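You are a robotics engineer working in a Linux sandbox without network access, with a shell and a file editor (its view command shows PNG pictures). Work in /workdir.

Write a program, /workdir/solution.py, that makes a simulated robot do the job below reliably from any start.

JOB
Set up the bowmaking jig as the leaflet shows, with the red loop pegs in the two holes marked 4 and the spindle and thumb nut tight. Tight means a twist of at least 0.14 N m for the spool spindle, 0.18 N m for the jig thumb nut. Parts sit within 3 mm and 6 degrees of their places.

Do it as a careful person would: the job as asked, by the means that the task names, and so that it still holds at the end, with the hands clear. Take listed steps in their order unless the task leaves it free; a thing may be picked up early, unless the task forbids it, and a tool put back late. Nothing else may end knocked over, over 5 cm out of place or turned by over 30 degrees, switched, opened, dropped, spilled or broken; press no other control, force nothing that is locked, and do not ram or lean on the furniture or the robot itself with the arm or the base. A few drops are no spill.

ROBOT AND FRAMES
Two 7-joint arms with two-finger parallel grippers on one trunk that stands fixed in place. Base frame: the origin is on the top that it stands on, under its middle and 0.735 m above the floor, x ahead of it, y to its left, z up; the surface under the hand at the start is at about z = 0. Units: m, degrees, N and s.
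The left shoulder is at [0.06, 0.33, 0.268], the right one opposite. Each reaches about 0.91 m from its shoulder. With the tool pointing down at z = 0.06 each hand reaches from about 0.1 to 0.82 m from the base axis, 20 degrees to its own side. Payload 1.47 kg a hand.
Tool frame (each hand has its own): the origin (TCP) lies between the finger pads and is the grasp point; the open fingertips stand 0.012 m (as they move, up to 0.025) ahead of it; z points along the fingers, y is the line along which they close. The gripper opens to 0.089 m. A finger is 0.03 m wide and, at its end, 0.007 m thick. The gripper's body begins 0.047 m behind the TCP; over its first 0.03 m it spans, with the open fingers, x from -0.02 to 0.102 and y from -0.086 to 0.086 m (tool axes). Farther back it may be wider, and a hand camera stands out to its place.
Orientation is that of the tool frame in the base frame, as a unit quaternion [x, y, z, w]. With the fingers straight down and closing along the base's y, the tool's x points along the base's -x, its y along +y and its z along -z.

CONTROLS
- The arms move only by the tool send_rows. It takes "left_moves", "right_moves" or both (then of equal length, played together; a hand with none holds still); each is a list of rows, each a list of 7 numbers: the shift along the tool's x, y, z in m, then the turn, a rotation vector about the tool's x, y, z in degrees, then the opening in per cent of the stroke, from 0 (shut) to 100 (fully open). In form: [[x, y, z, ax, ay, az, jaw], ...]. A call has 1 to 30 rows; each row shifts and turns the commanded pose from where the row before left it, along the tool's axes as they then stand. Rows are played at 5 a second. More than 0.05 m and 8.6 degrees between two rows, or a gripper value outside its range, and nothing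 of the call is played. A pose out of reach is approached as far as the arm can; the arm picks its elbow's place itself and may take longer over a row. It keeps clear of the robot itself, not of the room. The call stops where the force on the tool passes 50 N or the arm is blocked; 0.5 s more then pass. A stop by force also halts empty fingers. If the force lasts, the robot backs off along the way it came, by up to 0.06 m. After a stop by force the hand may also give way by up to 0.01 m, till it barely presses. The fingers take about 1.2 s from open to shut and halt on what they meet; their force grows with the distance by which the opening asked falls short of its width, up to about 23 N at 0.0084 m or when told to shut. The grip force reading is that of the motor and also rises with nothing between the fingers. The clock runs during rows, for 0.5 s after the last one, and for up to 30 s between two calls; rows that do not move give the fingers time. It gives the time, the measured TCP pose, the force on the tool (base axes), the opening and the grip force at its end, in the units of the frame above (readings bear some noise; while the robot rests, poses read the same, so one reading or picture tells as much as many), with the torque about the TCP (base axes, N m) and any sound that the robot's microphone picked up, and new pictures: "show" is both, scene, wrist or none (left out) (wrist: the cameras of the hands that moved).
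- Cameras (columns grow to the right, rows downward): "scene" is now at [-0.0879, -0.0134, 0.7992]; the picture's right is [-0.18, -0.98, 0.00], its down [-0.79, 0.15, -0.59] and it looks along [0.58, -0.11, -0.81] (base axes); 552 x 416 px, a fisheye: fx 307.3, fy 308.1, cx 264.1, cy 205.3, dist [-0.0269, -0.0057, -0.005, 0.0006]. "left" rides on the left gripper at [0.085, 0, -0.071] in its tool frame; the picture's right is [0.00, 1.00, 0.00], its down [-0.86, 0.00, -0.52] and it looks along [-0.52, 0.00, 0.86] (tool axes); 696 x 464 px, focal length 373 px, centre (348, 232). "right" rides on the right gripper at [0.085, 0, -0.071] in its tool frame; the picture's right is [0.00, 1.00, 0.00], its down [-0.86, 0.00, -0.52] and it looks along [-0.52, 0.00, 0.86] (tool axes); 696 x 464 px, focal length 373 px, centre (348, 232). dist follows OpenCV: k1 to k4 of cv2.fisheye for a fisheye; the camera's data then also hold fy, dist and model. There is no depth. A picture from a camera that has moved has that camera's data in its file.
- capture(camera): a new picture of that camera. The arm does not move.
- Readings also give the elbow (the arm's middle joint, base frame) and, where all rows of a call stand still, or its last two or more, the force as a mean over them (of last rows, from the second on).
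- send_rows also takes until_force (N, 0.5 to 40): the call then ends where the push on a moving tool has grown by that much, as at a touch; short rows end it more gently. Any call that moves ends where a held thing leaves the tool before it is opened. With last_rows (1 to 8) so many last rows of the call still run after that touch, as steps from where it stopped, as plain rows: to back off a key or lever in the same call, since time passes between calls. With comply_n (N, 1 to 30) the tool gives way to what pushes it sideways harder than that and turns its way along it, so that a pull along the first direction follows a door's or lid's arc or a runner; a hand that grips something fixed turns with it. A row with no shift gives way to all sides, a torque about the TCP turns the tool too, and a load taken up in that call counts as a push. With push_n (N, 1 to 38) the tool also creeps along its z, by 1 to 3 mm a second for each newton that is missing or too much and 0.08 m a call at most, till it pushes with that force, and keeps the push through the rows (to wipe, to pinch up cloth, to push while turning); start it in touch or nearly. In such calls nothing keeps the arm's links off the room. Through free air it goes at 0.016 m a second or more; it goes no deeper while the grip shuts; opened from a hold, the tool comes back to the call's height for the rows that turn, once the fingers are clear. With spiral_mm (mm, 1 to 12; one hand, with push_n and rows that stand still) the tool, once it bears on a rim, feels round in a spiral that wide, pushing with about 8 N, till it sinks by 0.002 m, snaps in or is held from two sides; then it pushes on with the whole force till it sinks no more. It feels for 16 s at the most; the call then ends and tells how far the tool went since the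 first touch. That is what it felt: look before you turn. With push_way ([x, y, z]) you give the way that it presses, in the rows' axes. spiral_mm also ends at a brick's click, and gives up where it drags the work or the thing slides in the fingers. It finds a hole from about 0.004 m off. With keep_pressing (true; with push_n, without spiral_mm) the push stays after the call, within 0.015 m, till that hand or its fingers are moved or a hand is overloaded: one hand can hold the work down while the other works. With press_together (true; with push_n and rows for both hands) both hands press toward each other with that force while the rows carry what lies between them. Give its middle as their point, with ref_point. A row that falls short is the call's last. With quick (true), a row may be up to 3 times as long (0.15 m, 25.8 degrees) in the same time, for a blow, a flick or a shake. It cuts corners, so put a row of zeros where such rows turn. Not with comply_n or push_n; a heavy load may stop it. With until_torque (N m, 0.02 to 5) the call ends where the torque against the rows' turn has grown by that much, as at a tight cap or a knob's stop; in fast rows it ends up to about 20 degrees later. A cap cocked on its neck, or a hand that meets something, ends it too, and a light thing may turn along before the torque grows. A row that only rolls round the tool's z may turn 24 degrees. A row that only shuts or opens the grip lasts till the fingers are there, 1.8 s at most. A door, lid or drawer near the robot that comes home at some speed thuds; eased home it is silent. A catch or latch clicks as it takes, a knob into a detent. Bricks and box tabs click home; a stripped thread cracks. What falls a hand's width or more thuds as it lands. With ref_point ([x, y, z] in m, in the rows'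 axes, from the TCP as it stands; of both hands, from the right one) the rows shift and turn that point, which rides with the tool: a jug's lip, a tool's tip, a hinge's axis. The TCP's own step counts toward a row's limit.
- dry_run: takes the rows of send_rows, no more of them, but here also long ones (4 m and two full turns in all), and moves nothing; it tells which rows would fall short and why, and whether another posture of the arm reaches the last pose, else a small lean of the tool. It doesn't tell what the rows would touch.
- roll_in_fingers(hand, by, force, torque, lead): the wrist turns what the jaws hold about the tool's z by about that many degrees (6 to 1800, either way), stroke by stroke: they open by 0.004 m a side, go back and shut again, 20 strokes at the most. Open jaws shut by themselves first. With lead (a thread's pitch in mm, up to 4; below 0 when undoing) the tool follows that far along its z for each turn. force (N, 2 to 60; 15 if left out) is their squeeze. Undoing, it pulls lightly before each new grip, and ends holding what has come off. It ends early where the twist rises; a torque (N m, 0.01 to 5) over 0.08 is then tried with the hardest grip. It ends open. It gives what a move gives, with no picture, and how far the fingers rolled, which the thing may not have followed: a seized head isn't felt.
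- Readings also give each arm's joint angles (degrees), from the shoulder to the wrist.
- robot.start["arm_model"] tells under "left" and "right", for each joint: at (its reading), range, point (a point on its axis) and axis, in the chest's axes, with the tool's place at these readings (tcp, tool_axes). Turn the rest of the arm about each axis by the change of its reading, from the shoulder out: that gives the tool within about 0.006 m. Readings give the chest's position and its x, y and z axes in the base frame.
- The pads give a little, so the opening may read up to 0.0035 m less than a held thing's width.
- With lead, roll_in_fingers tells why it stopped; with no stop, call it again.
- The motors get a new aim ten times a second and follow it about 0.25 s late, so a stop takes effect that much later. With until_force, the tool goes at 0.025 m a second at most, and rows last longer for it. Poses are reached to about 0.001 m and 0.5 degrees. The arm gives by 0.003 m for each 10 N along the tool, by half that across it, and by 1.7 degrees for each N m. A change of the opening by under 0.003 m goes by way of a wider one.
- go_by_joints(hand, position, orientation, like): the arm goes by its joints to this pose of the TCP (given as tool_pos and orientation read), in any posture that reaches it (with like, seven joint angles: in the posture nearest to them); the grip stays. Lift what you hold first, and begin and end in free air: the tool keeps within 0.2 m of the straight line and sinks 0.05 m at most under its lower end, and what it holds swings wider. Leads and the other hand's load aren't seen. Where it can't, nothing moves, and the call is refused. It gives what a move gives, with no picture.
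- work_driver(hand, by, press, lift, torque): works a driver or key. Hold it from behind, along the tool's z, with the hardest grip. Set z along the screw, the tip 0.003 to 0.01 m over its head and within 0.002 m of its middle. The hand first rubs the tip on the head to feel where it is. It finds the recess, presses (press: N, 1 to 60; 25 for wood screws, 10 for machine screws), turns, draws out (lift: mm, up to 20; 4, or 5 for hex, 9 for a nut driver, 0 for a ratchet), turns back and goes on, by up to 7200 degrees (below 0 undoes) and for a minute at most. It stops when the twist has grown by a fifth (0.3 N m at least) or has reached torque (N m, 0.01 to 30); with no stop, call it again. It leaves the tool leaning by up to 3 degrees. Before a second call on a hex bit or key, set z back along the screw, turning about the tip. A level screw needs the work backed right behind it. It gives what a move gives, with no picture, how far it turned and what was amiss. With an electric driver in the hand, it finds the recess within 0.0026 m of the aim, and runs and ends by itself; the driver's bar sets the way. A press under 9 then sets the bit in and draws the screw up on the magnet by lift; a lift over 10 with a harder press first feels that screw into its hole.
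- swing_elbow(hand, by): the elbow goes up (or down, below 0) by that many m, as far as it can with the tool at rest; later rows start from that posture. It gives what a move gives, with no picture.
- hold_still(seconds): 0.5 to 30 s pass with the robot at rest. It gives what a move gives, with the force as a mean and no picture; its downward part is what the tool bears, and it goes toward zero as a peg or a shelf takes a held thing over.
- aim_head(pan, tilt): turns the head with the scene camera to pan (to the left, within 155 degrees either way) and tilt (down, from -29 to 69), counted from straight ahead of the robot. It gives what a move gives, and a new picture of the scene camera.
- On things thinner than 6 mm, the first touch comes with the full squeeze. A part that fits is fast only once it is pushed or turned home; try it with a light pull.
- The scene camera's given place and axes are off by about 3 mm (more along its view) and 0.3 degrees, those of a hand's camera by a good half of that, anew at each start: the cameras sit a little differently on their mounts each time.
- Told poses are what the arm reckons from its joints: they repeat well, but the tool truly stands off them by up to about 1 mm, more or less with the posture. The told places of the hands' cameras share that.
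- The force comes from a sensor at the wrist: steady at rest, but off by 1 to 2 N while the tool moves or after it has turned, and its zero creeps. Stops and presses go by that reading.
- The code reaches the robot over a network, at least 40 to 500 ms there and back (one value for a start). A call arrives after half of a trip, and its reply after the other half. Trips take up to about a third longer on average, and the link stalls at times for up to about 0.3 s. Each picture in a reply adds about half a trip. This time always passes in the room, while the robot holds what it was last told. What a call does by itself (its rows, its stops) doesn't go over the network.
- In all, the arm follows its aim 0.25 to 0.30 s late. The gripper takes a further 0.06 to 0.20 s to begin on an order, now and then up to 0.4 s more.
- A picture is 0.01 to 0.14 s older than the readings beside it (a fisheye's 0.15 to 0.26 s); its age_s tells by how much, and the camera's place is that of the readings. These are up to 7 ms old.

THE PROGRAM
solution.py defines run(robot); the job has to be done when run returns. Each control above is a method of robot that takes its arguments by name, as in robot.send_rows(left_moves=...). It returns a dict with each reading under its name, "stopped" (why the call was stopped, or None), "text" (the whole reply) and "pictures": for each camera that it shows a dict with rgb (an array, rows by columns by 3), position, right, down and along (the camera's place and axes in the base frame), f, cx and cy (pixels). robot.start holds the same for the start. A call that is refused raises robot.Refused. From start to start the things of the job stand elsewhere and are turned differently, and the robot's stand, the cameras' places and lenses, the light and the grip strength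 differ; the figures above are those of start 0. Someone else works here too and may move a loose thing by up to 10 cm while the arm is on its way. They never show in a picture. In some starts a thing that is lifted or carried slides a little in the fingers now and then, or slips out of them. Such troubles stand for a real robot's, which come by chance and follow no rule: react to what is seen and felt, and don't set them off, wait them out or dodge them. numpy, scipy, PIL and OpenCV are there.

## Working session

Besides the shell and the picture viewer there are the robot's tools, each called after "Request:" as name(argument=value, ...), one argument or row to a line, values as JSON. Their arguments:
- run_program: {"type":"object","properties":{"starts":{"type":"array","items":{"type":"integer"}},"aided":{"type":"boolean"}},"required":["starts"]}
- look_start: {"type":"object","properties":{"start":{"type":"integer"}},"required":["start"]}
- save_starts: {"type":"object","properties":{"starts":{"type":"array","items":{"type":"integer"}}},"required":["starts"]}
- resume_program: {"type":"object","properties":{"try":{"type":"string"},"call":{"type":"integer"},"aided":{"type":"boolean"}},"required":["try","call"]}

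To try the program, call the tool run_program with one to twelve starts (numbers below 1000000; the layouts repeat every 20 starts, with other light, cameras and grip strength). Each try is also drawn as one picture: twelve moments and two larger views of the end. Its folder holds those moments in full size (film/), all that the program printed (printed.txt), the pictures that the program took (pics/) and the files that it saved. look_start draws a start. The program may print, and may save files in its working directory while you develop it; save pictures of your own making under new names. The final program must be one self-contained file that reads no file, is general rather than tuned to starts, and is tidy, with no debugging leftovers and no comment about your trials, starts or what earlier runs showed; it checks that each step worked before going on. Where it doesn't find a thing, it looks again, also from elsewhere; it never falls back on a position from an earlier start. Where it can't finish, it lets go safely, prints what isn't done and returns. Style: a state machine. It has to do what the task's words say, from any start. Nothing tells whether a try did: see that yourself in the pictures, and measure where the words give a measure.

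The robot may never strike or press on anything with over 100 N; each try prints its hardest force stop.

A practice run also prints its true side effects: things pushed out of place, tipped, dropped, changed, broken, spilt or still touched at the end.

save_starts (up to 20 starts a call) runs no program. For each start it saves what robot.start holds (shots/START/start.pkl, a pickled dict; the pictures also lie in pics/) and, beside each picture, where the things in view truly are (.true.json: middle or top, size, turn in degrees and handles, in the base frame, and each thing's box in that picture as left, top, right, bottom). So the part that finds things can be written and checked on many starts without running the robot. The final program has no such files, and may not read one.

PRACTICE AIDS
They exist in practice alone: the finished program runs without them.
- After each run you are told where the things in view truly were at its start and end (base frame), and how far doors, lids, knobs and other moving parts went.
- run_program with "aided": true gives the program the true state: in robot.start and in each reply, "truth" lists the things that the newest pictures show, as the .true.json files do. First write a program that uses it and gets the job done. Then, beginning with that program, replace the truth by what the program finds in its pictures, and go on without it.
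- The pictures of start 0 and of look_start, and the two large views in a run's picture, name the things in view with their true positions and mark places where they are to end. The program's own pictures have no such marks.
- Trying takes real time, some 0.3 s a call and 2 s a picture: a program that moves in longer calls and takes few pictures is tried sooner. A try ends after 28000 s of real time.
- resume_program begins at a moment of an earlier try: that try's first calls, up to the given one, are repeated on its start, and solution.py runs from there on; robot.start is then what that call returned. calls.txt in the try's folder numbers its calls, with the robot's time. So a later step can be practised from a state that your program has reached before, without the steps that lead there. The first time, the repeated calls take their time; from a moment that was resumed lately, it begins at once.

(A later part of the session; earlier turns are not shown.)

```bash
cd /workdir; cat dev/s5_task.py
```

```text
# ---------------------------------------------------------------- planning

FINGER_ROOM = 0.014  # how much wider than a part the fingers open round it
OVERHANGS = (0.013, 0.01, 0.007, 0.004, 0.0025, 0.001)  # how far the fingertips may reach past a part's grip point
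STEEPEST_LEAN = 65  # of the tool against a part that it holds upright


@dataclass
class Plan:
    """How a part is to be moved: to its seat, or first to a place from which it can be gripped better."""

    arm: Arm
    pose: np.ndarray  # of the part, where it is
    grasp: np.ndarray  # of the tool
    target: np.ndarray  # of the part, where it goes
    rotation: np.ndarray  # of the tool there
    to_seat: bool


def lean_of(held):
    return np.degrees(np.arctan2(held[0, 2], -held[2, 2]))


def tool_for(held, rotation, target):
    """The tool pose, turned about as `rotation`, that gives a held part the foot and the axis of `target`."""
    rotation = swing(rotation @ held[:3, 2], target[:3, 2]) @ rotation
    return frame(target[:3, 3] - rotation @ held[:3, 3], rotation)


def blocked(relief, tool, point):
    """Whether something stands between the camera and the point."""
    way = to_outer(tool, CAMERA[:3, 3]) - point
    return relief.gap(frame(point), np.arange(0.02, np.linalg.norm(way), 0.003)[:, None] * unit(way)) < 0


def viewpoints(arm, bench, point, away):
    """Tool poses from which the camera sees the point from this far away, the best first.

    Views across the corners of the jig are best: in them, things that stand in a row do not hide each other.
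    """
    tight, roomy, views = bench.relief(0.002), bench.relief(0.012), []
    for yaw, (lean, cost) in product(range(0, 360, 15), ((0, 0), (-15, 3), (15, 8))):
        rotation = tool_rotation(heading(bench.jig[:3, 0]) + yaw, lean)
        camera = frame(np.zeros(3), rotation) @ CAMERA
        pose = frame(point - away * camera[:3, 2] - camera[:3, 3], rotation)
        if roomy.gap(pose, hand_points(STROKE)) > 0.02:
            cost += arm.effort(pose) + 10 * abs(direction(2 * yaw)[0]) + 20 * blocked(tight, pose, point)
            views.append((cost, pose))
    return (pose for _, pose in sorted(views, key=lambda view: view[0]) if arm.can_reach(pose))


def grasps(part, pose):
    """Ways to take the part between the pads, as (cost, part pose, tool pose)."""
    overhangs = [overhang for overhang in OVERHANGS if overhang < part.grip - 0.0019]
    for end in (pose, part.reversed(pose))[:1 + part.reversible]:
        axis, upright = end[:3, 2], tilt(end) < 4
        for yaw, lean in product(range(0, 360, 15), range(-135, 136, 15) if tilt(end) > 60 else range(-45, 46, 15)):
            rotation = swing(UP, axis) @ tool_rotation(yaw + (0 if upright else heading(axis)), lean)
            if tilt(end) > 120 or rotation[2, 2] > -0.5 or abs(rotation[2, 1]) > 0.2:
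                continue
            cost = abs(lean) / 3 + 40 * abs(rotation[2, 1]) + angle_between(rotation[:, 2], -UP) / 10
            for aside, overhang in product((0, 0.006, -0.006, 0.011, -0.011), overhangs):
                tcp = to_outer(end, UP * part.grip) - rotation @ [aside, 0, fingertip(part.width) - overhang]
                yield cost + 800 * abs(aside) + 3 * overhangs[0] / overhang, end, frame(tcp, rotation)


class Planner:
    """Chooses the arm, the grasp and the way of placing for one part."""

    def __init__(self, bench, step, pose, shunned):
        self.step, self.part, self.pose, self.shunned = step, step.part, pose, shunned
        self.tight, self.roomy = (bench.relief(margin, without=pose) for margin in (0.002, 0.007))
        self.points = hand_points(self.part.width, min(STROKE, self.part.width + FINGER_ROOM))
        self.spots = bench.free_spots()

    def usable(self, arm, tool):
        tried = any(arm is other and alike(tool, bad, 0.02, 25) for other, bad in self.shunned)
        return not tried and arm.can_reach(tool, shifted(tool, 0.07 * UP))

    def cheapest(self, arm, held, options):
        """Of (cost, target, tool rotation), the cheapest that the arm can manage, or None."""
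        tools = [(cost, target, tool_for(held, rotation, target)) for cost, target, rotation in options]
        tools = [(cost + arm.effort(tool), target, tool) for cost, target, tool in tools]
        for cost, target, tool in sorted(tools, key=lambda option: option[0])[:30]:
            if self.tight.gap(tool, self.points) > 0.0005 and self.usable(arm, tool):
                return cost, target, tool[:3, :3]
        return None

    def at_seat(self, arm, held):
        """The camera should look across the jig, so as to see its holes, and past what already stands there."""
        seat, entry, options = self.step.pose(arm.jig), self.step.pose(arm.jig, self.step.entry + 0.002), []
        for yaw in range(-180, 180, 15):
            rotation = tool_rotation(heading(arm.jig[:3, 0]) + yaw, lean_of(held))
            hidden = blocked(self.tight, tool_for(held, rotation, entry), entry[:3, 3])
            options.append((8 * abs(direction(yaw)[1]) + 20 * hidden, seat, rotation))
        return self.cheapest(arm, held, options)

    def on_board(self, arm, held):
        """At a free spot: a ring so that it settles flat, a rod upright or else lying with its top toward the arm."""
        def remoteness(spot):
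            return 10 * np.linalg.norm(spot - self.pose[:3, 3]) + 30 * abs(arm.polar(frame(spot))[1] - 0.42)

        part, lean, options = self.part, lean_of(held), []
        if part.bore:
            slant = np.clip(lean, -45, 45)
        else:
            slant = np.sign(lean) * part.lying if abs(lean) > STEEPEST_LEAN else 0.0
        for spot, yaw in product(sorted(self.spots, key=remoteness)[:24:4], range(0, 360, 30)):
            rotation = tool_rotation(yaw, lean - slant)
            pose = part.placed(spot, rotation @ held[:3, :3])
            cost = remoteness(spot) + 10 * pose[:2, 2] @ unit((spot - arm.pivots[0])[:2]) * (not part.bore)
            options.append((cost, shifted(pose, UP * (BOARD_TOP - part.lowest(pose))), rotation))
        return self.cheapest(arm, held, options)

    def options(self, arms):
        """The grasps that seem clear, as (cost, arm, part pose, tool pose, whether it can go straight to its seat)."""
        for cost, end, tool in grasps(self.part, self.pose):
            if self.tight.gap(tool, self.points[::9]) > 0.001:
                held = np.linalg.inv(tool) @ end
                square = abs(lean_of(held)) < 1 and tilt(end) < 4 and abs(held[0, 3]) < 0.001
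                steep = abs(lean_of(held)) > STEEPEST_LEAN
                to_seat = square or (self.part.sunk > 0 and not steep)
                cost += 6 * (self.roomy.gap(tool, self.points[::9]) < 0.001) + 40 * (not to_seat) + 50 * steep
                yield from ((cost + arm.effort(tool), arm, end, tool, to_seat) for arm in arms)

    def plan(self, arms):
        plans, tried = [], set()
        for cost, arm, end, tool, to_seat in sorted(self.options(arms), key=lambda option: option[0]):
            if len(plans) > 5 or any(cost > total for total, _ in plans):
                break
            held = np.linalg.inv(tool) @ end
            pick, place = (arm, *tool[:3, :3].round(3).flat), (arm, *held[:3, 2:].round(3).flat)
            if pick in tried or place in tried or self.tight.gap(tool, self.points) < 0.001:
                continue
            usable = self.usable(arm, tool)
            tried.add(place if usable else pick)
            if usable and (placing := (self.at_seat if to_seat else self.on_board)(arm, held)):
                plans.append((cost + placing[0], Plan(arm, end, tool, *placing[1:], to_seat)))
        return min(plans, key=lambda plan: plan[0], default=(0, None))[1]


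def next_aim(misses, rotation):
    """Where, against its seen place, a hole most likely is after these misses. Sight is least sure along the view."""
    offsets = grid((-0.004, 0.0041, -0.004, 0.0041), 0.0002)
    along = direction(tool_yaw(frame(UP, rotation)))
    odds = (1 + (offsets @ along / 0.0016) ** 2 + (offsets @ np.cross(UP, along) / 0.001) ** 2) ** -2.5
    for miss in misses:
        odds *= 1 - 0.95 * np.exp(-(np.linalg.norm(offsets - miss, axis=2) / 0.0008) ** 4)
    return offsets.reshape(-1, 3)[ndimage.gaussian_filter(odds, 2).argmax()]


# ---------------------------------------------------------------- the job

SURVEY_SPOTS = ((0.46, 0.27), (0.28, 0.27), (0.36, 0.08))  # for the left hand; mirrored for the right
PROBE_OFFSET = 0.01  # how far beside its hole a part first touches down
TRIES_PER_MEASUREMENT = 4
MOST_MISSES = 24  # with one grip
MOST_SETBACKS = 8  # in one step


class State(Enum):
    SURVEY = auto()
    CALIBRATE = auto()
    TAKE_STOCK = auto()
    CHOOSE = auto()
    LOCATE = auto()
    PICK = auto()
    SET_DOWN = auto()
    MEASURE = auto()
    INSERT = auto()
    SCREW = auto()
    TIGHTEN = auto()
    CHECK = auto()
    INSPECT = auto()
    RECOVER = auto()
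    FINISH = auto()
    END = auto()


class Job:
    """The state machine. Each state has a method of its name, which returns the next state."""

    def __init__(self, robot):
        self.robot = robot
        self.arms = [Arm(robot, "right"), Arm(robot, "left")]
        self.arm = self.arms[0]  # the one at work; the other is parked
        self.bench = self.plan = None
        self.overview = []  # (arm, picture) of the last survey
        self.rough_jig = None  # the jig as the last survey showed it
        self.sighting, self.close_ups = None, []  # the pose of the part at hand, and the pictures that gave it
        self.misses = []  # where it was tried in vain, against the seen place of its hole
        self.heading_for, self.shunned = None, []  # the tool pose aimed at, and those that gave trouble in this step
        self.setbacks = self.surveys = 0

    @property
    def step(self):
        return next((step for step in STEPS if step not in self.bench.done), None)

    def run(self):
        state = State.SURVEY
        while state is not State.END:
            try:
                state = getattr(self, state.name.lower())()
            except (Trouble, self.robot.Refused) as trouble:
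                print(f"{state.name}: {trouble}")
                state = self.setback(State.RECOVER)

    def setback(self, state):
        self.setbacks += 1
        return state if self.setbacks <= MOST_SETBACKS else State.FINISH

    def use(self, arm):
        for other in self.arms:
            if other is not arm:
                other.park()
        self.arm = arm

    # -- looking

    def view(self, point, away, unlike=None):
        """Look at a point with the empty hand; with `unlike`, from a side about square to that picture's."""
        arm = self.arm
        for pose in viewpoints(arm, self.bench, point, away):
            side = heading(to_outer(pose, CAMERA[:3, 3]) - point)
            if unlike is None and arm.can_reach(at_least(pose, FLIGHT_HEIGHT)):
                arm.fly(at_least(pose, FLIGHT_HEIGHT))
            elif unlike is None or not 55 < abs(wrap(side - heading(unlike.eye - point))) < 125:
                continue
            arm.travel(pose, self.bench.relief(0.012))
            return arm.look(self.bench.board)
        raise Trouble("there is no place to look from")

    def sight(self, pictures):
        """Update the pose of the part at hand from these pictures; tells whether they show it."""
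        bench, part = self.bench, self.step.part
        point = part.middle(self.sighting)
        seen = sorted(bench.search(part, pictures, near=point), key=lambda at: np.linalg.norm(part.middle(at) - point))
        if not seen or colour_match(part, seen[0], pictures[-1:]) < 0.2:
            return False
        bench.forget(part, self.sighting)
        bench.note(part, seen[:1] + bench.loose[part] + seen[1:])
        self.sighting, self.close_ups = seen[0], pictures
        return True

    def follow_jig(self, picture):
        """Update the jig's place from the holes in a picture taken over it."""
        covered = [step.spot for step in (*self.bench.done, self.step) if step]
        jig, clarity = fit_jig([picture], self.arm.jig, covered, [0.002, 0.002, 0, 0, 0, 0.4], 6)
        if clarity < 0.25:
            raise Trouble("the jig's holes are not where they were")
        self.arm.jig = self.bench.jig = jig

    def watch_load(self, along):
        """Measure how the part sits in the fingers; `along` is how unsure its height there is."""
        arm, picture = self.arm, self.arm.look(self.bench.board)
        pose = arm.pose @ arm.held
        starts = [shifted(pose, -UP * slide) for slide in np.arange(0, 4 * along, 0.004)]
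        fits = [fit_part(arm.load, start, [picture], [0.0015, 0.0003, along, 0.3, 2, 0], 0.002) for start in starts]
        seen, clarity = max(fits, key=lambda fit: fit[1] - 5 * distance(fit[0], pose))
        if clarity > 0.2:
            arm.held = np.linalg.inv(arm.pose) @ seen
        return picture

    def seated(self, step, picture):
        """Whether the picture shows the step's part on its seat."""
        seat = step.pose(self.arm.jig)
        starts = [shifted(seat, UP * rise) for rise in (0.0, 0.005, 0.01)]
        pose, quality = best_fit(step.part, starts, [picture], [0.0004, 0.0004, 0.003, 0.5, 0.5, 0], 0.002)
        return quality > 0.2 and distance(pose, seat) < 0.003

    # -- states

    def survey(self):
        """Picture the whole table with both hands, each time from other sides, and find the jig."""
        yaw = (0, 60, -60)[self.surveys % 3]
        self.surveys, self.overview = self.surveys + 1, []
        for arm in sorted(self.arms, key=lambda arm: arm is not self.arm):
            self.use(arm)
            for x, y in SURVEY_SPOTS:
                pose = frame([x, arm.sign * y, 0.32], tool_rotation(arm.sign * yaw, 15))
                if arm.can_reach(pose):
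                    arm.fly(pose)
                    arm.set_opening(STROKE)
                    self.overview.append((arm, arm.look()))
        self.rough_jig = find_jig([picture for _, picture in self.overview])
        if self.rough_jig is None and self.bench is None:
            raise Trouble("the jig is not in sight")
        if self.bench is None:
            return State.CALIBRATE
        unmoved = self.rough_jig is None or all(alike(arm.jig, self.rough_jig, 0.003, 0.8) for arm in self.arms)
        return State.TAKE_STOCK if unmoved else State.CALIBRATE

    def calibrate(self):
        """See the jig from three sides with each hand, which tells both its place and how the camera sits."""
        jig, covered = self.rough_jig, [step.spot for step in self.bench.done] if self.bench else []
        for arm in sorted(self.arms, key=lambda arm: arm is not self.arm):
            self.use(arm)
            bearing, pictures = arm.polar(jig)[0], []
            arm.fly(frame([*jig[:2, 3], FLIGHT_HEIGHT], tool_rotation(bearing - 120)))
            for twist, height in ((-120, 0.18), (0, 0.2), (120, 0.18)):
                arm.move(*arm.route(frame([*jig[:2, 3], height], tool_rotation(bearing + twist)), 0.0))
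                pictures.append(arm.look())
            fitted, clarity = fit_jig(pictures, jig, covered, [0.004, 0.004, 0.0005, 0.1, 0.1, 1.5], 8,
                                      np.array([0.002, 0.002, 0.003, 0.2, 0.2, 0.2]))
            if clarity < 0.3:
                raise Trouble("the jig is not where it was seen")
            arm.jig, arm.mount = fitted, pictures[0].mount
        self.bench = self.bench or Bench(self.arm.jig)
        self.bench.jig = self.arm.jig
        return State.TAKE_STOCK

    def take_stock(self):
        """Find the loose parts in the survey's pictures."""
        bench, pictures = self.bench, [picture for _, picture in self.overview]
        for arm, picture in self.overview:
            picture.mount = arm.mount
            picture.balance(bench.board)
        for part in bench.loose:
            if bench.pending(part):
                bench.note(part, bench.search(part, pictures) + bench.loose[part])
        self.overview = []
        return State.CHOOSE

    def choose(self):
        """Take the next step's part: one that is on its spot already, else one that has fallen, else the nearest."""
        bench, step = self.bench, self.step
        if step is None:
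            return State.INSPECT
        if not bench.loose[step.part]:
            raise Trouble(f"no {step.part.name} is in sight")
        for pose in sorted(bench.loose[step.part],
                           key=lambda at: (not step.holds(bench.jig, at), tilt(at) < 15, distance(at, bench.jig))):
            if plan := Planner(bench, step, pose, self.shunned).plan(self.arms):
                self.sighting = pose
                self.use(plan.arm)
                return State.LOCATE
        self.shunned = []
        raise Trouble(f"the {step.part.name} cannot be gripped where it is")

    def locate(self):
        """Look at the part closely from two sides; it may have been moved since it was seen."""
        arm, step, part = self.arm, self.step, self.step.part
        arm.set_opening(STROKE)
        first = self.view(part.middle(self.sighting), 0.3)
        if colour_match(part, self.sighting, [first]) < 0.2:
            self.sight([first])
        if not self.sight([first, self.view(part.middle(self.sighting), 0.23, unlike=first)]):
            self.bench.forget(part, self.sighting)
            raise Trouble(f"the {part.name} is not where it was seen")
        if step.holds(arm.jig, self.sighting) and not step.thread:
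            return State.CHECK
        self.plan = Planner(self.bench, step, self.sighting, self.shunned).plan([arm])
        return State.PICK if self.plan else self.setback(State.CHOOSE)

    def pick(self):
        arm, part, plan = self.arm, self.step.part, self.plan
        relief, opening = self.bench.relief(0.012), min(STROKE, part.width + FINGER_ROOM)
        self.heading_for = plan.grasp
        arm.travel(shifted(plan.grasp, UP * max(0.02, 0.014 - relief.gap(plan.grasp, hand_points(opening, STROKE)))),
                   relief)
        arm.rehearse(plan.grasp)
        if not (self.sight(self.close_ups + [arm.look(self.bench.board)]) and part.same_pose(self.sighting, plan.pose)):
            self.heading_for = None
            arm.move(at_least(arm.pose, FLIGHT_HEIGHT))
            return self.setback(State.LOCATE)
        pose = shifted(plan.pose, part.middle(self.sighting) - part.middle(plan.pose))
        grasp = at_least(pose @ np.linalg.inv(plan.pose) @ plan.grasp, plan.grasp[2, 3] - 0.001)
        arm.set_opening(opening)
        if arm.feel_to(shifted(grasp, 0.006 * UP), force=5):
            raise Trouble("the fingers met something on the way down")
        arm.settle(shifted(grasp, 0.006 * UP))
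        if arm.feel_to(grasp, stride=0.002):
            arm.move(shifted(arm.pose, 0.001 * UP))
        held = np.linalg.inv(arm.pose) @ pose
        arm.set_opening(0.0)
        if abs(arm.width - part.width) > 0.0035:
            raise Trouble(f"the fingers did not close on the {part.name}")
        self.bench.forget(part, self.sighting)
        self.heading_for, self.misses = None, []
        if self.step.holds(arm.jig, pose):
            return State.SCREW
        rotation = turn([0, 180 - lean_of(held), 0])  # the pads centre the part and turn it into their plane
        arm.load = part
        arm.held = frame(to_outer(held, UP * part.grip) * [1, 0, 1] - part.grip * rotation[:, 2], rotation)
        if arm.feel_to(shifted(arm.pose, UP * (part.sunk + 0.015)), force=10):
            arm.let_go()
            raise Trouble(f"the {part.name} is stuck")
        return State.MEASURE if plan.to_seat else State.SET_DOWN

    def set_down(self):
        arm, part, plan = self.arm, self.step.part, self.plan
        self.heading_for = tool_for(arm.held, plan.rotation, plan.target)
        arm.travel(shifted(self.heading_for, 0.02 * UP), self.bench.relief(0.012))
        self.watch_load(0.003)
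        tool = tool_for(arm.held, plan.rotation, plan.target)
        if not (arm.feel_to(shifted(tool, 0.005 * UP)) or arm.feel_to(shifted(tool, -0.008 * UP), stride=0.0015)):
            raise Trouble("the board was not felt")
        arm.let_go()
        arm.move(shifted(arm.pose, 0.06 * UP), stride=0.015)
        self.bench.note(part, [plan.target] + self.bench.loose[part])
        self.heading_for = None
        return self.setback(State.CHOOSE)

    def aim(self, height, offset=0.0):
        """The tool pose that has the held part's foot at this height over its hole, or beside it."""
        return tool_for(self.arm.held, self.plan.rotation, shifted(self.step.pose(self.arm.jig, height), offset))

    def foot(self):
        """The held part's foot against its spot on the jig's top."""
        return (self.arm.pose @ self.arm.held - self.step.pose(self.arm.jig, 0.0))[:3, 3]

    def measure(self):
        """Touch down beside the hole to learn the part's height in the fingers; then see part and jig together."""
        arm, entry, aside = self.arm, self.step.entry, PROBE_OFFSET * self.plan.rotation[:, 1]
        self.heading_for = self.aim(self.step.seat)
        arm.travel(self.aim(entry + 0.025, aside), self.bench.relief(0.012))
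        self.follow_jig(self.watch_load(0.003))
        arm.rehearse(self.aim(self.step.seat))
        if not (arm.feel_to(self.aim(entry + 0.005, aside), stride=0.002, force=3)
                or arm.feel_to(self.aim(entry - 0.008, aside), stride=0.001, force=3)):
            raise Trouble("the part touched nothing beside its hole")
        arm.held = np.linalg.inv(arm.pose) @ shifted(arm.pose @ arm.held, UP * (entry - self.foot()[2]))
        arm.move(shifted(arm.pose, 0.003 * UP))
        self.follow_jig(self.watch_load(0.0002))
        return State.INSERT

    def insert(self):
        """Lower the part lightly where its hole most likely is, till it sinks to its seat or onto its thread."""
        arm, step = self.arm, self.step
        rest, height = step.seat + step.thread, step.entry
        for _ in range(TRIES_PER_MEASUREMENT):
            offset = next_aim(self.misses, self.plan.rotation)
            arm.move(self.aim(height + 0.003, offset), stride=0.005)
            arm.settle(self.aim(height + 0.002, offset))
            sunk = 1.0
            while sunk > 0.004 and height > rest + 0.0015:  # go on from a mere rub against the hole's wall
                arm.feel_to(self.aim(rest - 0.003, offset), stride=0.0012, force=3.5)
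                sunk, height = height - self.foot()[2], self.foot()[2]
            if height <= rest + 0.0015:
                self.heading_for = None
                if step.thread:
                    return State.SCREW
                arm.let_go()
                return State.CHECK
            self.misses.append(self.foot() * [1, 1, 0])
            height = min(step.entry, height + 0.001) if step.part.bore else step.entry
            arm.move(shifted(arm.pose, UP * (height + 0.003 - self.foot()[2])), stride=0.005)
        if len(self.misses) >= MOST_MISSES:
            raise Trouble("the part does not go in")
        return State.MEASURE

    def screw(self):
        """Run the part down its thread till it resists."""
        self.arm.load = self.arm.held = None
        left = 360 * (1000 * self.step.thread / THREAD_PITCH_MM + 3)
        while left > 0:
            rolled, reason = self.arm.roll(1080, torque=0.1)
            if reason:
                return State.TIGHTEN
            left -= max(rolled, 180)
        raise Trouble("the thread does not take")

    def tighten(self):
        """Grip the part by its widest rim and turn it till it stands a twist well over the one asked for."""
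        arm, step, part = self.arm, self.step, self.step.part
        if 2 * part.radius > part.width + 0.005:
            arm.set_opening(2 * part.radius + 0.01)
            height = max(0.003 + fingertip(2 * part.radius), part.length - PALM + 0.002)
            if arm.feel_to(frame(step.pose(arm.jig, step.seat + height)[:3, 3], arm.pose[:3, :3]), stride=0.003):
                arm.move(shifted(arm.pose, 0.001 * UP))
        for margin in (0.07, 0.07, 0.06, 0.05, 0.04, 0.03, 0.03):
            rolled, reason = arm.roll(120, torque=step.twist + margin)
            if "torque asked for" in reason and rolled < 30:
                print(f"The {part.name} stands a twist of {step.twist + margin:.2f} N m.")
                return State.CHECK
        raise Trouble(f"the {part.name} does not get tight")

    def check(self):
        """Draw the hand up and see that the part sits on its seat."""
        arm, bench, step = self.arm, self.bench, self.step
        seat = step.pose(arm.jig)
        bench.note(step.part, [seat] + bench.loose[step.part])
        arm.move(at_least(arm.pose, seat[2, 3] + step.part.length + 0.05), stride=0.015)
        arm.set_opening(STROKE)
        picture = self.view(step.part.middle(seat), 0.25)
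        self.follow_jig(picture)
        if not self.seated(step, picture):
            raise Trouble(f"the {step.part.name} is not on its seat")
        bench.forget(step.part, seat)
        bench.done.append(step)
        self.shunned, self.setbacks = [], 0
        print(f"Done: {step.name}.")
        return State.CHOOSE

    def inspect(self):
        """See that the dowels and the pegs still stand in their holes."""
        picture = self.view(self.bench.jig[:3, 3] + 0.02 * UP, 0.3)
        self.follow_jig(picture)
        for step in STEPS:
            if step.part.sunk and not self.seated(step, picture):
                self.bench.done.remove(step)
                raise Trouble(f"a {step.part.name} is no longer on its seat")
        return State.FINISH

    def recover(self):
        """Put down what the hand holds, or else draw it up and look over the table afresh."""
        arm = self.arm
        if self.heading_for is not None:
            self.shunned.append((arm, self.heading_for))
            self.heading_for = None
        if arm.load:
            pose = arm.pose @ arm.held
            if placing := Planner(self.bench, self.step, pose, self.shunned).on_board(arm, arm.held):
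                self.plan = Plan(arm, pose, arm.pose, *placing[1:], to_seat=False)
                return State.SET_DOWN
        arm.release()
        return State.SURVEY

    def finish(self):
        for clear in (self.arm.release, self.arm.park):
            try:
                clear()
            except (Trouble, self.robot.Refused) as trouble:
                print(f"FINISH: {trouble}")
        undone = [step.name for step in STEPS if not self.bench or step not in self.bench.done]
        print("Not done: " + "; ".join(undone) + "." if undone else "The jig is set up.")
        return State.END


def run(robot):
    Job(robot).run()
```

```bash
cd /workdir; cat dev/s3_vision.py
```

```text
# ---------------------------------------------------------------- pictures

TONES = np.array([[0.59, 0.31, -0.79], [0.83, -1.38, 0.55], [0.33, 0.34, 0.33]])  # from log RGB
TONE_SOFTNESS = np.float32([0.1, 0.05, 0.4])
WOOD_RGB = (155.0, 130.0, 98.0)


def sample(image, pixels):
    rows = np.clip(pixels, -9, 9999).astype(np.float32).reshape(-1, pixels.shape[-2] if pixels.ndim > 2 else 1, 2)
    return cv2.remap(image, rows, None, cv2.INTER_LINEAR).reshape(pixels.shape[:-1] + image.shape[2:])


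def crop(image, corner, shape):
    shift = np.float32([[1, 0, -corner[0]], [0, 1, -corner[1]]])
    return cv2.warpAffine(image, shift, tuple(map(int, shape[::-1])), flags=cv2.INTER_NEAREST)


class Picture:
    """One view of a hand's camera. `mount` corrects the camera's told place."""

    def __init__(self, data, mount, opening):
        self.rgb = cv2.GaussianBlur(data["rgb"].astype(np.float32), (0, 0), 0.7)
        self.told = frame(data["position"], np.column_stack([data["right"], data["down"], data["along"]]))
        self.mount = mount
        self.focal, self.centre = data["f"], np.array([data["cx"], data["cy"]]) - 0.5
        self.tones = self.leaflet = None
        self.likenesses = {}
        clear = np.ones(self.rgb.shape[:2], np.float32)
        for block in finger_blocks(opening):
            corners = to_outer(self.told @ np.linalg.inv(CAMERA), np.array(list(product(*block))))
            cv2.fillConvexPoly(clear, cv2.convexHull(np.int32(self.project(corners))), 0)
        self.clear = cv2.erode(clear, np.ones((7, 7), np.uint8))

    @property
    def camera(self):
        return self.told @ self.mount

    @property
    def eye(self):
        return self.camera[:3, 3]

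    def project(self, points):
        seen = to_inner(self.camera, points)
        return self.centre + self.focal * seen[..., :2] / np.maximum(seen[..., 2:], 1e-3)

    def on_level(self, pixels, z):
        """The points at height z that these pixels show."""
        rays = np.insert((pixels - self.centre) / self.focal, 2, 1.0, axis=-1) @ self.camera[:3, :3].T
        return self.eye + rays * (z - self.eye[2]) / np.minimum(rays[..., 2:], -1e-3)

    def shows(self, points):
        return sample(self.clear, self.project(points)) > 0.99

    def lightness(self, points):
        return np.log(sample(self.rgb[..., 0], self.project(points)) + 12)

    def balance(self, board):
        """Measure the colours against the board's wood, and mask out the leaflet with its drawn parts."""
        tones = np.log(self.rgb + 6) @ TONES.T
        bare = grid(BOARD_AREA, 0.01, BOARD_TOP - JIG_TOP)
        bare = to_outer(board, bare[~within(bare, LEAFLET_AREA, 0.01) & ~within(bare, JIG_AREA, 0.01)])
        bare = bare[self.shows(bare)]
        wood = np.median(sample(tones, self.project(bare)), axis=0) if len(bare) > 30 else TONES @ np.log(WOOD_RGB)
        self.tones = np.float32(tones - wood)
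        pixels = np.dstack(np.meshgrid(*map(np.arange, self.clear.shape[::-1])))
        eye, ground = to_inner(board, self.eye), to_inner(board, self.on_level(pixels, BOARD_TOP))
        eye_gap, ground_gap = (p[..., 2] + JIG_TOP - leaflet_height(p) for p in (eye, ground))
        share = eye_gap / np.maximum(eye_gap - ground_gap, 1e-6)
        self.leaflet = (share < 1) & within(eye + share[..., None] * (ground - eye), LEAFLET_AREA)

    def likeness(self, part):
        """For each pixel, how well it has the part's colour, from 0 to 1."""
        if part not in self.likenesses:
            low, high = np.float32(part.colour).T
            margins = np.minimum(self.tones - low, high - self.tones) / TONE_SOFTNESS
            self.likenesses[part] = np.clip(0.5 + margins, 0, 1).prod(2) * self.clear * ~self.leaflet
        return self.likenesses[part]


def leaflet_height(points):
    return BOARD_TOP + LEAFLET_SLOPE * (points[..., 0] - LEAFLET_AREA[0])


# ---------------------------------------------------------------- fitting outlines to edges


def nearest_edges(picture, points, tangents, reach):
    """For outline points: how many pixels off an edge lies, how clear it is (NaN if hidden), and pixels per m."""
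    pixels = picture.project(points)
    along = unit(picture.project(points + 1e-4 * tangents) - pixels)
    normals = np.column_stack([along[:, 1], -along[:, 0]])
    offsets = np.arange(-int(4 * reach) - 2, int(4 * reach) + 3) / 2
    lines = pixels[:, None] + normals[:, None] * offsets[:, None]
    colours = sample(picture.rgb, lines) + 12
    change = np.gradient(colours, 0.5, axis=1)
    shading = (change * unit(colours)).sum(2, keepdims=True) * unit(colours)
    strength = np.linalg.norm(shading + 3 * (change - shading), axis=2)
    level = ndimage.uniform_filter1d(colours.mean(2), 9, axis=1)
    peaks = (strength >= np.roll(strength, 1, 1)) & (strength > np.roll(strength, -1, 1))
    peaks[:, [0, -1]] = False
    merit = peaks * strength / (strength + 0.15 * level) * np.exp(-0.5 * (offsets / reach) ** 2)
    best, row = np.clip(merit.argmax(1), 1, len(offsets) - 2), np.arange(len(points))
    before, here, after = (strength[row, best + k] for k in (-1, 0, 1))
    misses = offsets[best] + 0.25 * np.clip((after - before) / np.maximum(2 * here - before - after, 1e-6), -1, 1)
    clarity = np.where(sample(picture.clear, lines).min(1) > 0.99, merit[row, best], np.nan)
    seen = to_inner(picture.camera, points)
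    slopes = np.column_stack([normals, -(normals * seen[:, :2]).sum(1) / seen[:, 2]]) * picture.focal / seen[:, 2:]
    return misses, clarity, slopes @ picture.camera[:3, :3].T


def fit_outline(pictures, pose, outline, spread, reach, mount_spread=np.zeros(6)):
    """Move `pose` till its outline lies on the pictures' edges; returns it and how well it does, from 0 to 1.

    `spread` is how far it may be off along and about its own axes, `reach` how many pixels to search.
    With `mount_spread`, the pictures' common camera mount is corrected as well.
    """
    spreads = np.concatenate([spread, mount_spread])
    state, start, mount = np.zeros(12), pose, pictures[0].mount
    for width in [*np.geomspace(reach, 1.0, 10), 1.0, 1.0, 1.0]:
        measured = []
        for picture in pictures:
            points, tangents = outline(pose, picture.eye)
            misses, clarity, slopes = nearest_edges(picture, points, tangents, width)
            of_pose = np.array([slopes, np.radians(np.cross(points - pose[:3, 3], slopes))]) @ start[:3, :3]
            of_mount = np.array([slopes, np.radians(np.cross(points - picture.eye, slopes))]) @ picture.camera[:3, :3]
            measured.append((misses, clarity, np.hstack([*of_pose, *-of_mount]) * spreads))
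        misses, clarity, slopes = map(np.concatenate, zip(*measured))
        if np.isfinite(clarity).sum() < 12:
            return start, 0.0
        step = np.zeros(12)
        for _ in range(4):
            weights = np.nan_to_num(clarity) / (width * (1 + (2 * (misses - slopes @ step) / width) ** 2)) ** 2
            step = np.linalg.solve(slopes.T * weights @ slopes + np.eye(12), slopes.T * weights @ misses - state)
        state += step
        pose = start @ from_step((state * spreads)[:6])
        if mount_spread.any():
            for picture in pictures:
                picture.mount = mount @ from_step((state * spreads)[6:])
    return pose, float(np.nanmean(clarity))


# ---------------------------------------------------------------- seeing the jig


def dark_spots(picture):
    """Places at the height of the jig's top that look like its holes."""
    points = picture.on_level(picture.centre, JIG_TOP) + grid((-0.36, 0.36, -0.36, 0.36), 0.0015)
    light = picture.lightness(points)
    ring = cv2.circle(np.zeros((13, 13), np.uint8), (6, 6), 5, 1)
    depth = ndimage.percentile_filter(light, 25, footprint=ring) - cv2.GaussianBlur(light, (0, 0), 1.3)
    depth = cv2.GaussianBlur(depth * picture.shows(points), (0, 0), 0.8)
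    return points[(depth > 0.3) & (depth == ndimage.maximum_filter(depth, 7))]


def find_jig(pictures):
    """The jig's frame from its pattern of holes and the side on which its numerals stand, or None."""
    def matches(picture):
        spots = dark_spots(picture)
        for (a, b), apart in product(combinations(spots, 2), (4 * INCH, 6 * INCH)):
            if abs(np.linalg.norm(b - a) - apart) < 0.004:
                jig = frame((a + b) / 2, turn(UP * (heading(b - a) - 90)))
                gaps = np.linalg.norm(to_outer(jig, JIG_HOLES * [1, 1, 0])[:, None] - spots, axis=2).min(1)
                yield np.sum(np.maximum(0, 1 - (gaps / 0.005) ** 2)), picture, jig

    def lettering(pose):
        points = to_outer(pose, grid(NUMERALS_AREA, 0.001))
        light = view.lightness(points)
        steps = np.abs(light[:, 2:] - light[:, :-2])[view.shows(points)[:, 1:-1]]
        return np.minimum(steps, 0.3).mean() if steps.size else 0.0

    count, view, found = max((m for p in pictures for m in matches(p)), key=lambda m: m[0], default=(0, None, None))
    return max((found, found @ from_step([0, 0, 0, 0, 0, 180])), key=lettering) if count > 4.7 else None


def fit_jig(pictures, jig, covered, spread, reach, mount_spread=np.zeros(6)):
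    """Fit the rims of the jig's holes, but for those at the spots `covered`."""
    rims = [circle([x, y, 0.0], radius) for x, y, radius in JIG_HOLES if (x, y) not in covered]
    points, tangents = map(np.vstack, zip(*rims))
    return fit_outline(pictures, jig, lambda pose, eye: (to_outer(pose, points), tangents @ pose[:3, :3].T),
                       spread, reach, mount_spread)


# ---------------------------------------------------------------- seeing parts

FREE_SPREAD = (0.004, 0.004, 0.004, 10, 10, 0)


def buried(part, pose):
    """How much of the foot end of an upright dowel or peg is hidden in a hole."""
    hidden = part.sunk + 0.002
    return hidden if part.sunk and tilt(pose) < 15 and pose[2, 3] < HOLDER_TOP - 0.002 else 0.0


def pierced(part, points, rays):
    """Whether lines through these points, in the part's frame, pass through the part."""
    hit = np.zeros(len(points), bool)
    closest = -(points[:, :2] * rays[:, :2]).sum(1) / ((rays[:, :2] ** 2).sum(1) + 1e-12)
    for low, high, radius in part.barrels:
        ends = (np.array([[low], [high]]) - points[:, 2]) / (rays[:, 2] + 1e-12)
        way = np.clip(closest, ends.min(0), ends.max(0))
        hit |= np.linalg.norm(points[:, :2] + way[:, None] * rays[:, :2], axis=1) < radius
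    return hit


def part_outline(part, pose, eye, hidden):
    """Points and tangents of the part's silhouette and, for a ring, of the face that it shows."""
    eye, pieces = to_inner(pose, eye), []
    for low, high, radius in part.barrels:
        aside = np.degrees(np.arccos(min(1.0, radius / (np.hypot(*eye[:2]) + 1e-9))))
        heights = np.arange(low + 0.001, high, 0.002)[:, None] * UP
        pieces += [(heights + radius * direction(heading(eye) + side * aside), 0 * heights + UP) for side in (1, -1)]
        pieces += [circle(UP * z, radius) for z in (low, high)]
    points, tangents = map(np.vstack, zip(*pieces))
    rays = unit(points - eye)
    across = 0.00015 * unit(np.cross(tangents, rays))
    shown = (pierced(part, points + across, rays) != pierced(part, points - across, rays)) & (points[:, 2] >= hidden)
    face = []
    if part.bore and not 0 < eye[2] < part.length:
        z = part.length * (eye[2] > 0)
        face = [circle(UP * z, part.radius), circle(UP * z, part.bore, 0.001)]
        shown &= points[:, 2] != z
    points, tangents = map(np.vstack, zip((points[shown], tangents[shown]), *face))
    return to_outer(pose, points), tangents @ pose[:3, :3].T


def silhouette(part, pose, picture):
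    """The top left pixel of a window round the part, and in it masks of its colour and of its surroundings."""
    rims = [np.clip(picture.project(rim), -300, 1000) for rim in part.rims(pose, buried(part, pose))[:part.coloured]]
    corner = np.int32(np.vstack(rims).min(0)) - 8
    mask = np.zeros(np.int32(np.vstack(rims).max(0) - corner + 9)[::-1], np.uint8)
    for rim in rims:
        cv2.fillConvexPoly(mask, cv2.convexHull(np.int32((rim - corner) * 16)), 1, shift=4)
    away = cv2.distanceTransform(1 - mask, cv2.DIST_L2, 3)
    return corner, np.float32(cv2.erode(mask, np.ones((3, 3)))), np.float32((away > 1.5) & (away < 7))


def colour_match(part, pose, pictures):
    """How much more the part's colour shows inside its silhouette than round it, in the pictures that show it."""
    scores = []
    for picture in pictures:
        corner, inside, around = silhouette(part, pose, picture)
        clear, like = (crop(image, corner, inside.shape) for image in (picture.clear, picture.likeness(part)))
        if (inside * clear).sum() > 0.6 * inside.sum() + 5:
            scores.append(np.average(like, weights=inside * clear) - np.average(like, weights=around * clear + 1e-9))
    return max(0.0, np.mean(scores)) if scores else 0.0


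def fit_part(part, pose, pictures, spread, reach=0.003):
    """Fit the part's outline, turning it about its middle; returns its pose and how clear its edges are."""
    to_foot, hidden = frame(-UP * part.length / 2), buried(part, pose)
    scale = max(picture.focal / np.linalg.norm(picture.eye - part.middle(pose)) for picture in pictures)
    middle, clarity = fit_outline(pictures, frame(part.middle(pose), pose[:3, :3]),
                                  lambda at, eye: part_outline(part, at @ to_foot, eye, hidden),
                                  spread, np.clip(reach * scale, 3, 12))
    return middle @ to_foot, clarity


def best_fit(part, poses, pictures, spread, reach=0.003):
    """Fit the part from each of these poses; returns the result that edges and colour bear out best."""
    fits = [fit_part(part, pose, pictures, spread, reach) for pose in poses]
    return max(((pose, clarity * colour_match(part, pose, pictures) ** 0.5) for pose, clarity in fits),
               key=lambda fit: fit[1])


def resting_attitudes(part):
    """Rotations in which the part may rest, upright first, each with the height of its middle."""
    yield np.eye(3), (HOLDER_TOP - part.sunk if part.sunk else BOARD_TOP) + part.length / 2
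    for yaw in range(0, 180 if part.reversible else 360, 30 if part.bore else 10):
        rotation = turn(UP * yaw) @ turn([0, part.lying, 0])
        yield rotation, BOARD_TOP - part.lowest(part.placed(np.zeros(3), rotation))


def best_shift(part, pose, picture, reach):
    """Slide the part at its height to where its silhouette best covers its colour; returns the score and the pose."""
    corner, inside, around = silhouette(part, pose, picture)
    scene = crop(picture.likeness(part), corner - reach, np.add(inside.shape, 2 * reach))
    scores = cv2.matchTemplate(scene, inside / (inside.sum() + 1) - around / (around.sum() + 1), cv2.TM_CCORR)
    _, score, _, shift = cv2.minMaxLoc(scores)
    middle = part.middle(pose)
    return score, part.placed(picture.on_level(picture.project(middle) + shift - reach, middle[2]), pose[:3, :3])


def guesses(part, picture, region):
    """Rough poses of the part at the patches of its colour in one picture."""
    scale = picture.focal / np.linalg.norm(picture.on_level(picture.centre, BOARD_TOP) - picture.eye)
    like, size = picture.likeness(part), max(2.0, part.radius * scale)
    patches = cv2.GaussianBlur(like, (0, 0), size / 2) - 0.8 * cv2.blur(like, (int(6 * size),) * 2)
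    reach = int(max(size, part.length * scale / 2))
    peaks = np.argwhere((patches > 0.12) & (patches == ndimage.maximum_filter(patches, reach)))
    pixels = [peak[::-1] for peak in sorted(peaks, key=lambda peak: -patches[tuple(peak)])]
    for pixel in [pixel for pixel in pixels if region(picture.on_level(pixel, HOLDER_TOP + part.length / 3))
                  or region(picture.on_level(pixel, BOARD_TOP))][:10]:
        poses = [part.placed(picture.on_level(pixel, z), rotation) for rotation, z in resting_attitudes(part)]
        upright, *lying = [best_shift(part, pose, picture, reach) for pose in poses]
        for _, pose in (upright, max(lying, key=lambda shift: shift[0])):
            score, pose = best_shift(part, pose, picture, 10)
            if score > 0.2:
                yield pose


def agree_on_height(part, pose, picture, pictures):
    """Move a guess along its line of sight to where the other pictures show the part too."""
    middle = part.middle(pose)
    lifts = np.arange(-0.012, 0.036, 0.003) if sum(p.shows(middle) for p in pictures) > 1 else [0.0]
    poses = [part.placed(picture.on_level(picture.project(middle), middle[2] + z), pose[:3, :3]) for z in lifts]
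    scores = [colour_match(part, pose, pictures) - 2 * abs(z) for pose, z in zip(poses, lifts)]
    return max(scores), poses[np.argmax(scores)]


def refine(part, pose, pictures):
    """Settle a guess: try it tilted or slid along its axis too, and level it if it nearly stands or lies flat."""
    if part.bore:
        starts = [part.placed(part.middle(pose), turn(35 * direction(yaw))) for yaw in range(0, 360, 60)]
    else:
        pose, _ = fit_part(part, pose, pictures, FREE_SPREAD)
        starts = [pose @ frame(UP * slide) for slide in (-0.018, -0.009, 0.009, 0.018) if not buried(part, pose)]
    pose, quality = best_fit(part, [pose, *starts], pictures, FREE_SPREAD)
    if part.reversible and tilt(pose) > 90:
        pose = part.reversed(pose)
    for rest in (0.0, part.lying):
        if abs(tilt(pose) - rest) < 7:
            level = part.placed(part.middle(pose), turn(UP * heading(pose[:3, 2])) @ turn([0, rest, 0]))
            level, fit = best_fit(part, [level], pictures, [0.002, 0.002, 0.002, 2 if rest else 0, 0, 0])
            if fit > 0.85 * quality:
                return level, fit
    return pose, quality


def explained(part, pose, others, pictures):
    """Whether all that the pictures show at this pose is already accounted for by the other poses."""
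    for picture in pictures:
        corner, inside, _ = silhouette(part, pose, picture)
        rest = seen = inside * crop(picture.likeness(part), corner, inside.shape)
        for other in others:
            start, covered, _ = silhouette(part, other, picture)
            rest = rest * (1 - crop(cv2.dilate(covered, np.ones((5, 5))), corner - start, inside.shape))
        if rest.sum() > 0.5 * max(seen.sum(), 0.5 * inside.sum()):
            return False
    return bool(others)


def find_parts(part, pictures, region, count, hints):
    """Up to `count` places in the region where the pictures show such a part, as (pose, quality), the best first."""
    rough = [agree_on_height(part, pose, picture, pictures)
             for picture in pictures for pose in guesses(part, picture, region)]
    rough += [(colour_match(part, pose, pictures), pose) for pose in hints]
    rough = [pose for score, pose in sorted(rough, key=lambda r: -r[0]) if score > 0.15 and region(part.middle(pose))]
    fits = [best_fit(part, [pose], pictures, FREE_SPREAD) for pose in rough[:4 + 4 * count]]
    found = []
    for pose, _ in sorted(fits, key=lambda fit: -fit[1]):
        others = [other for other, _ in found]
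        if len(found) < count and not explained(part, pose, others, pictures):
            pose, quality = refine(part, pose, pictures)
            if not explained(part, pose, others, pictures):
                found.append((pose, quality))
    return sorted(found, key=lambda fit: -fit[1])
```

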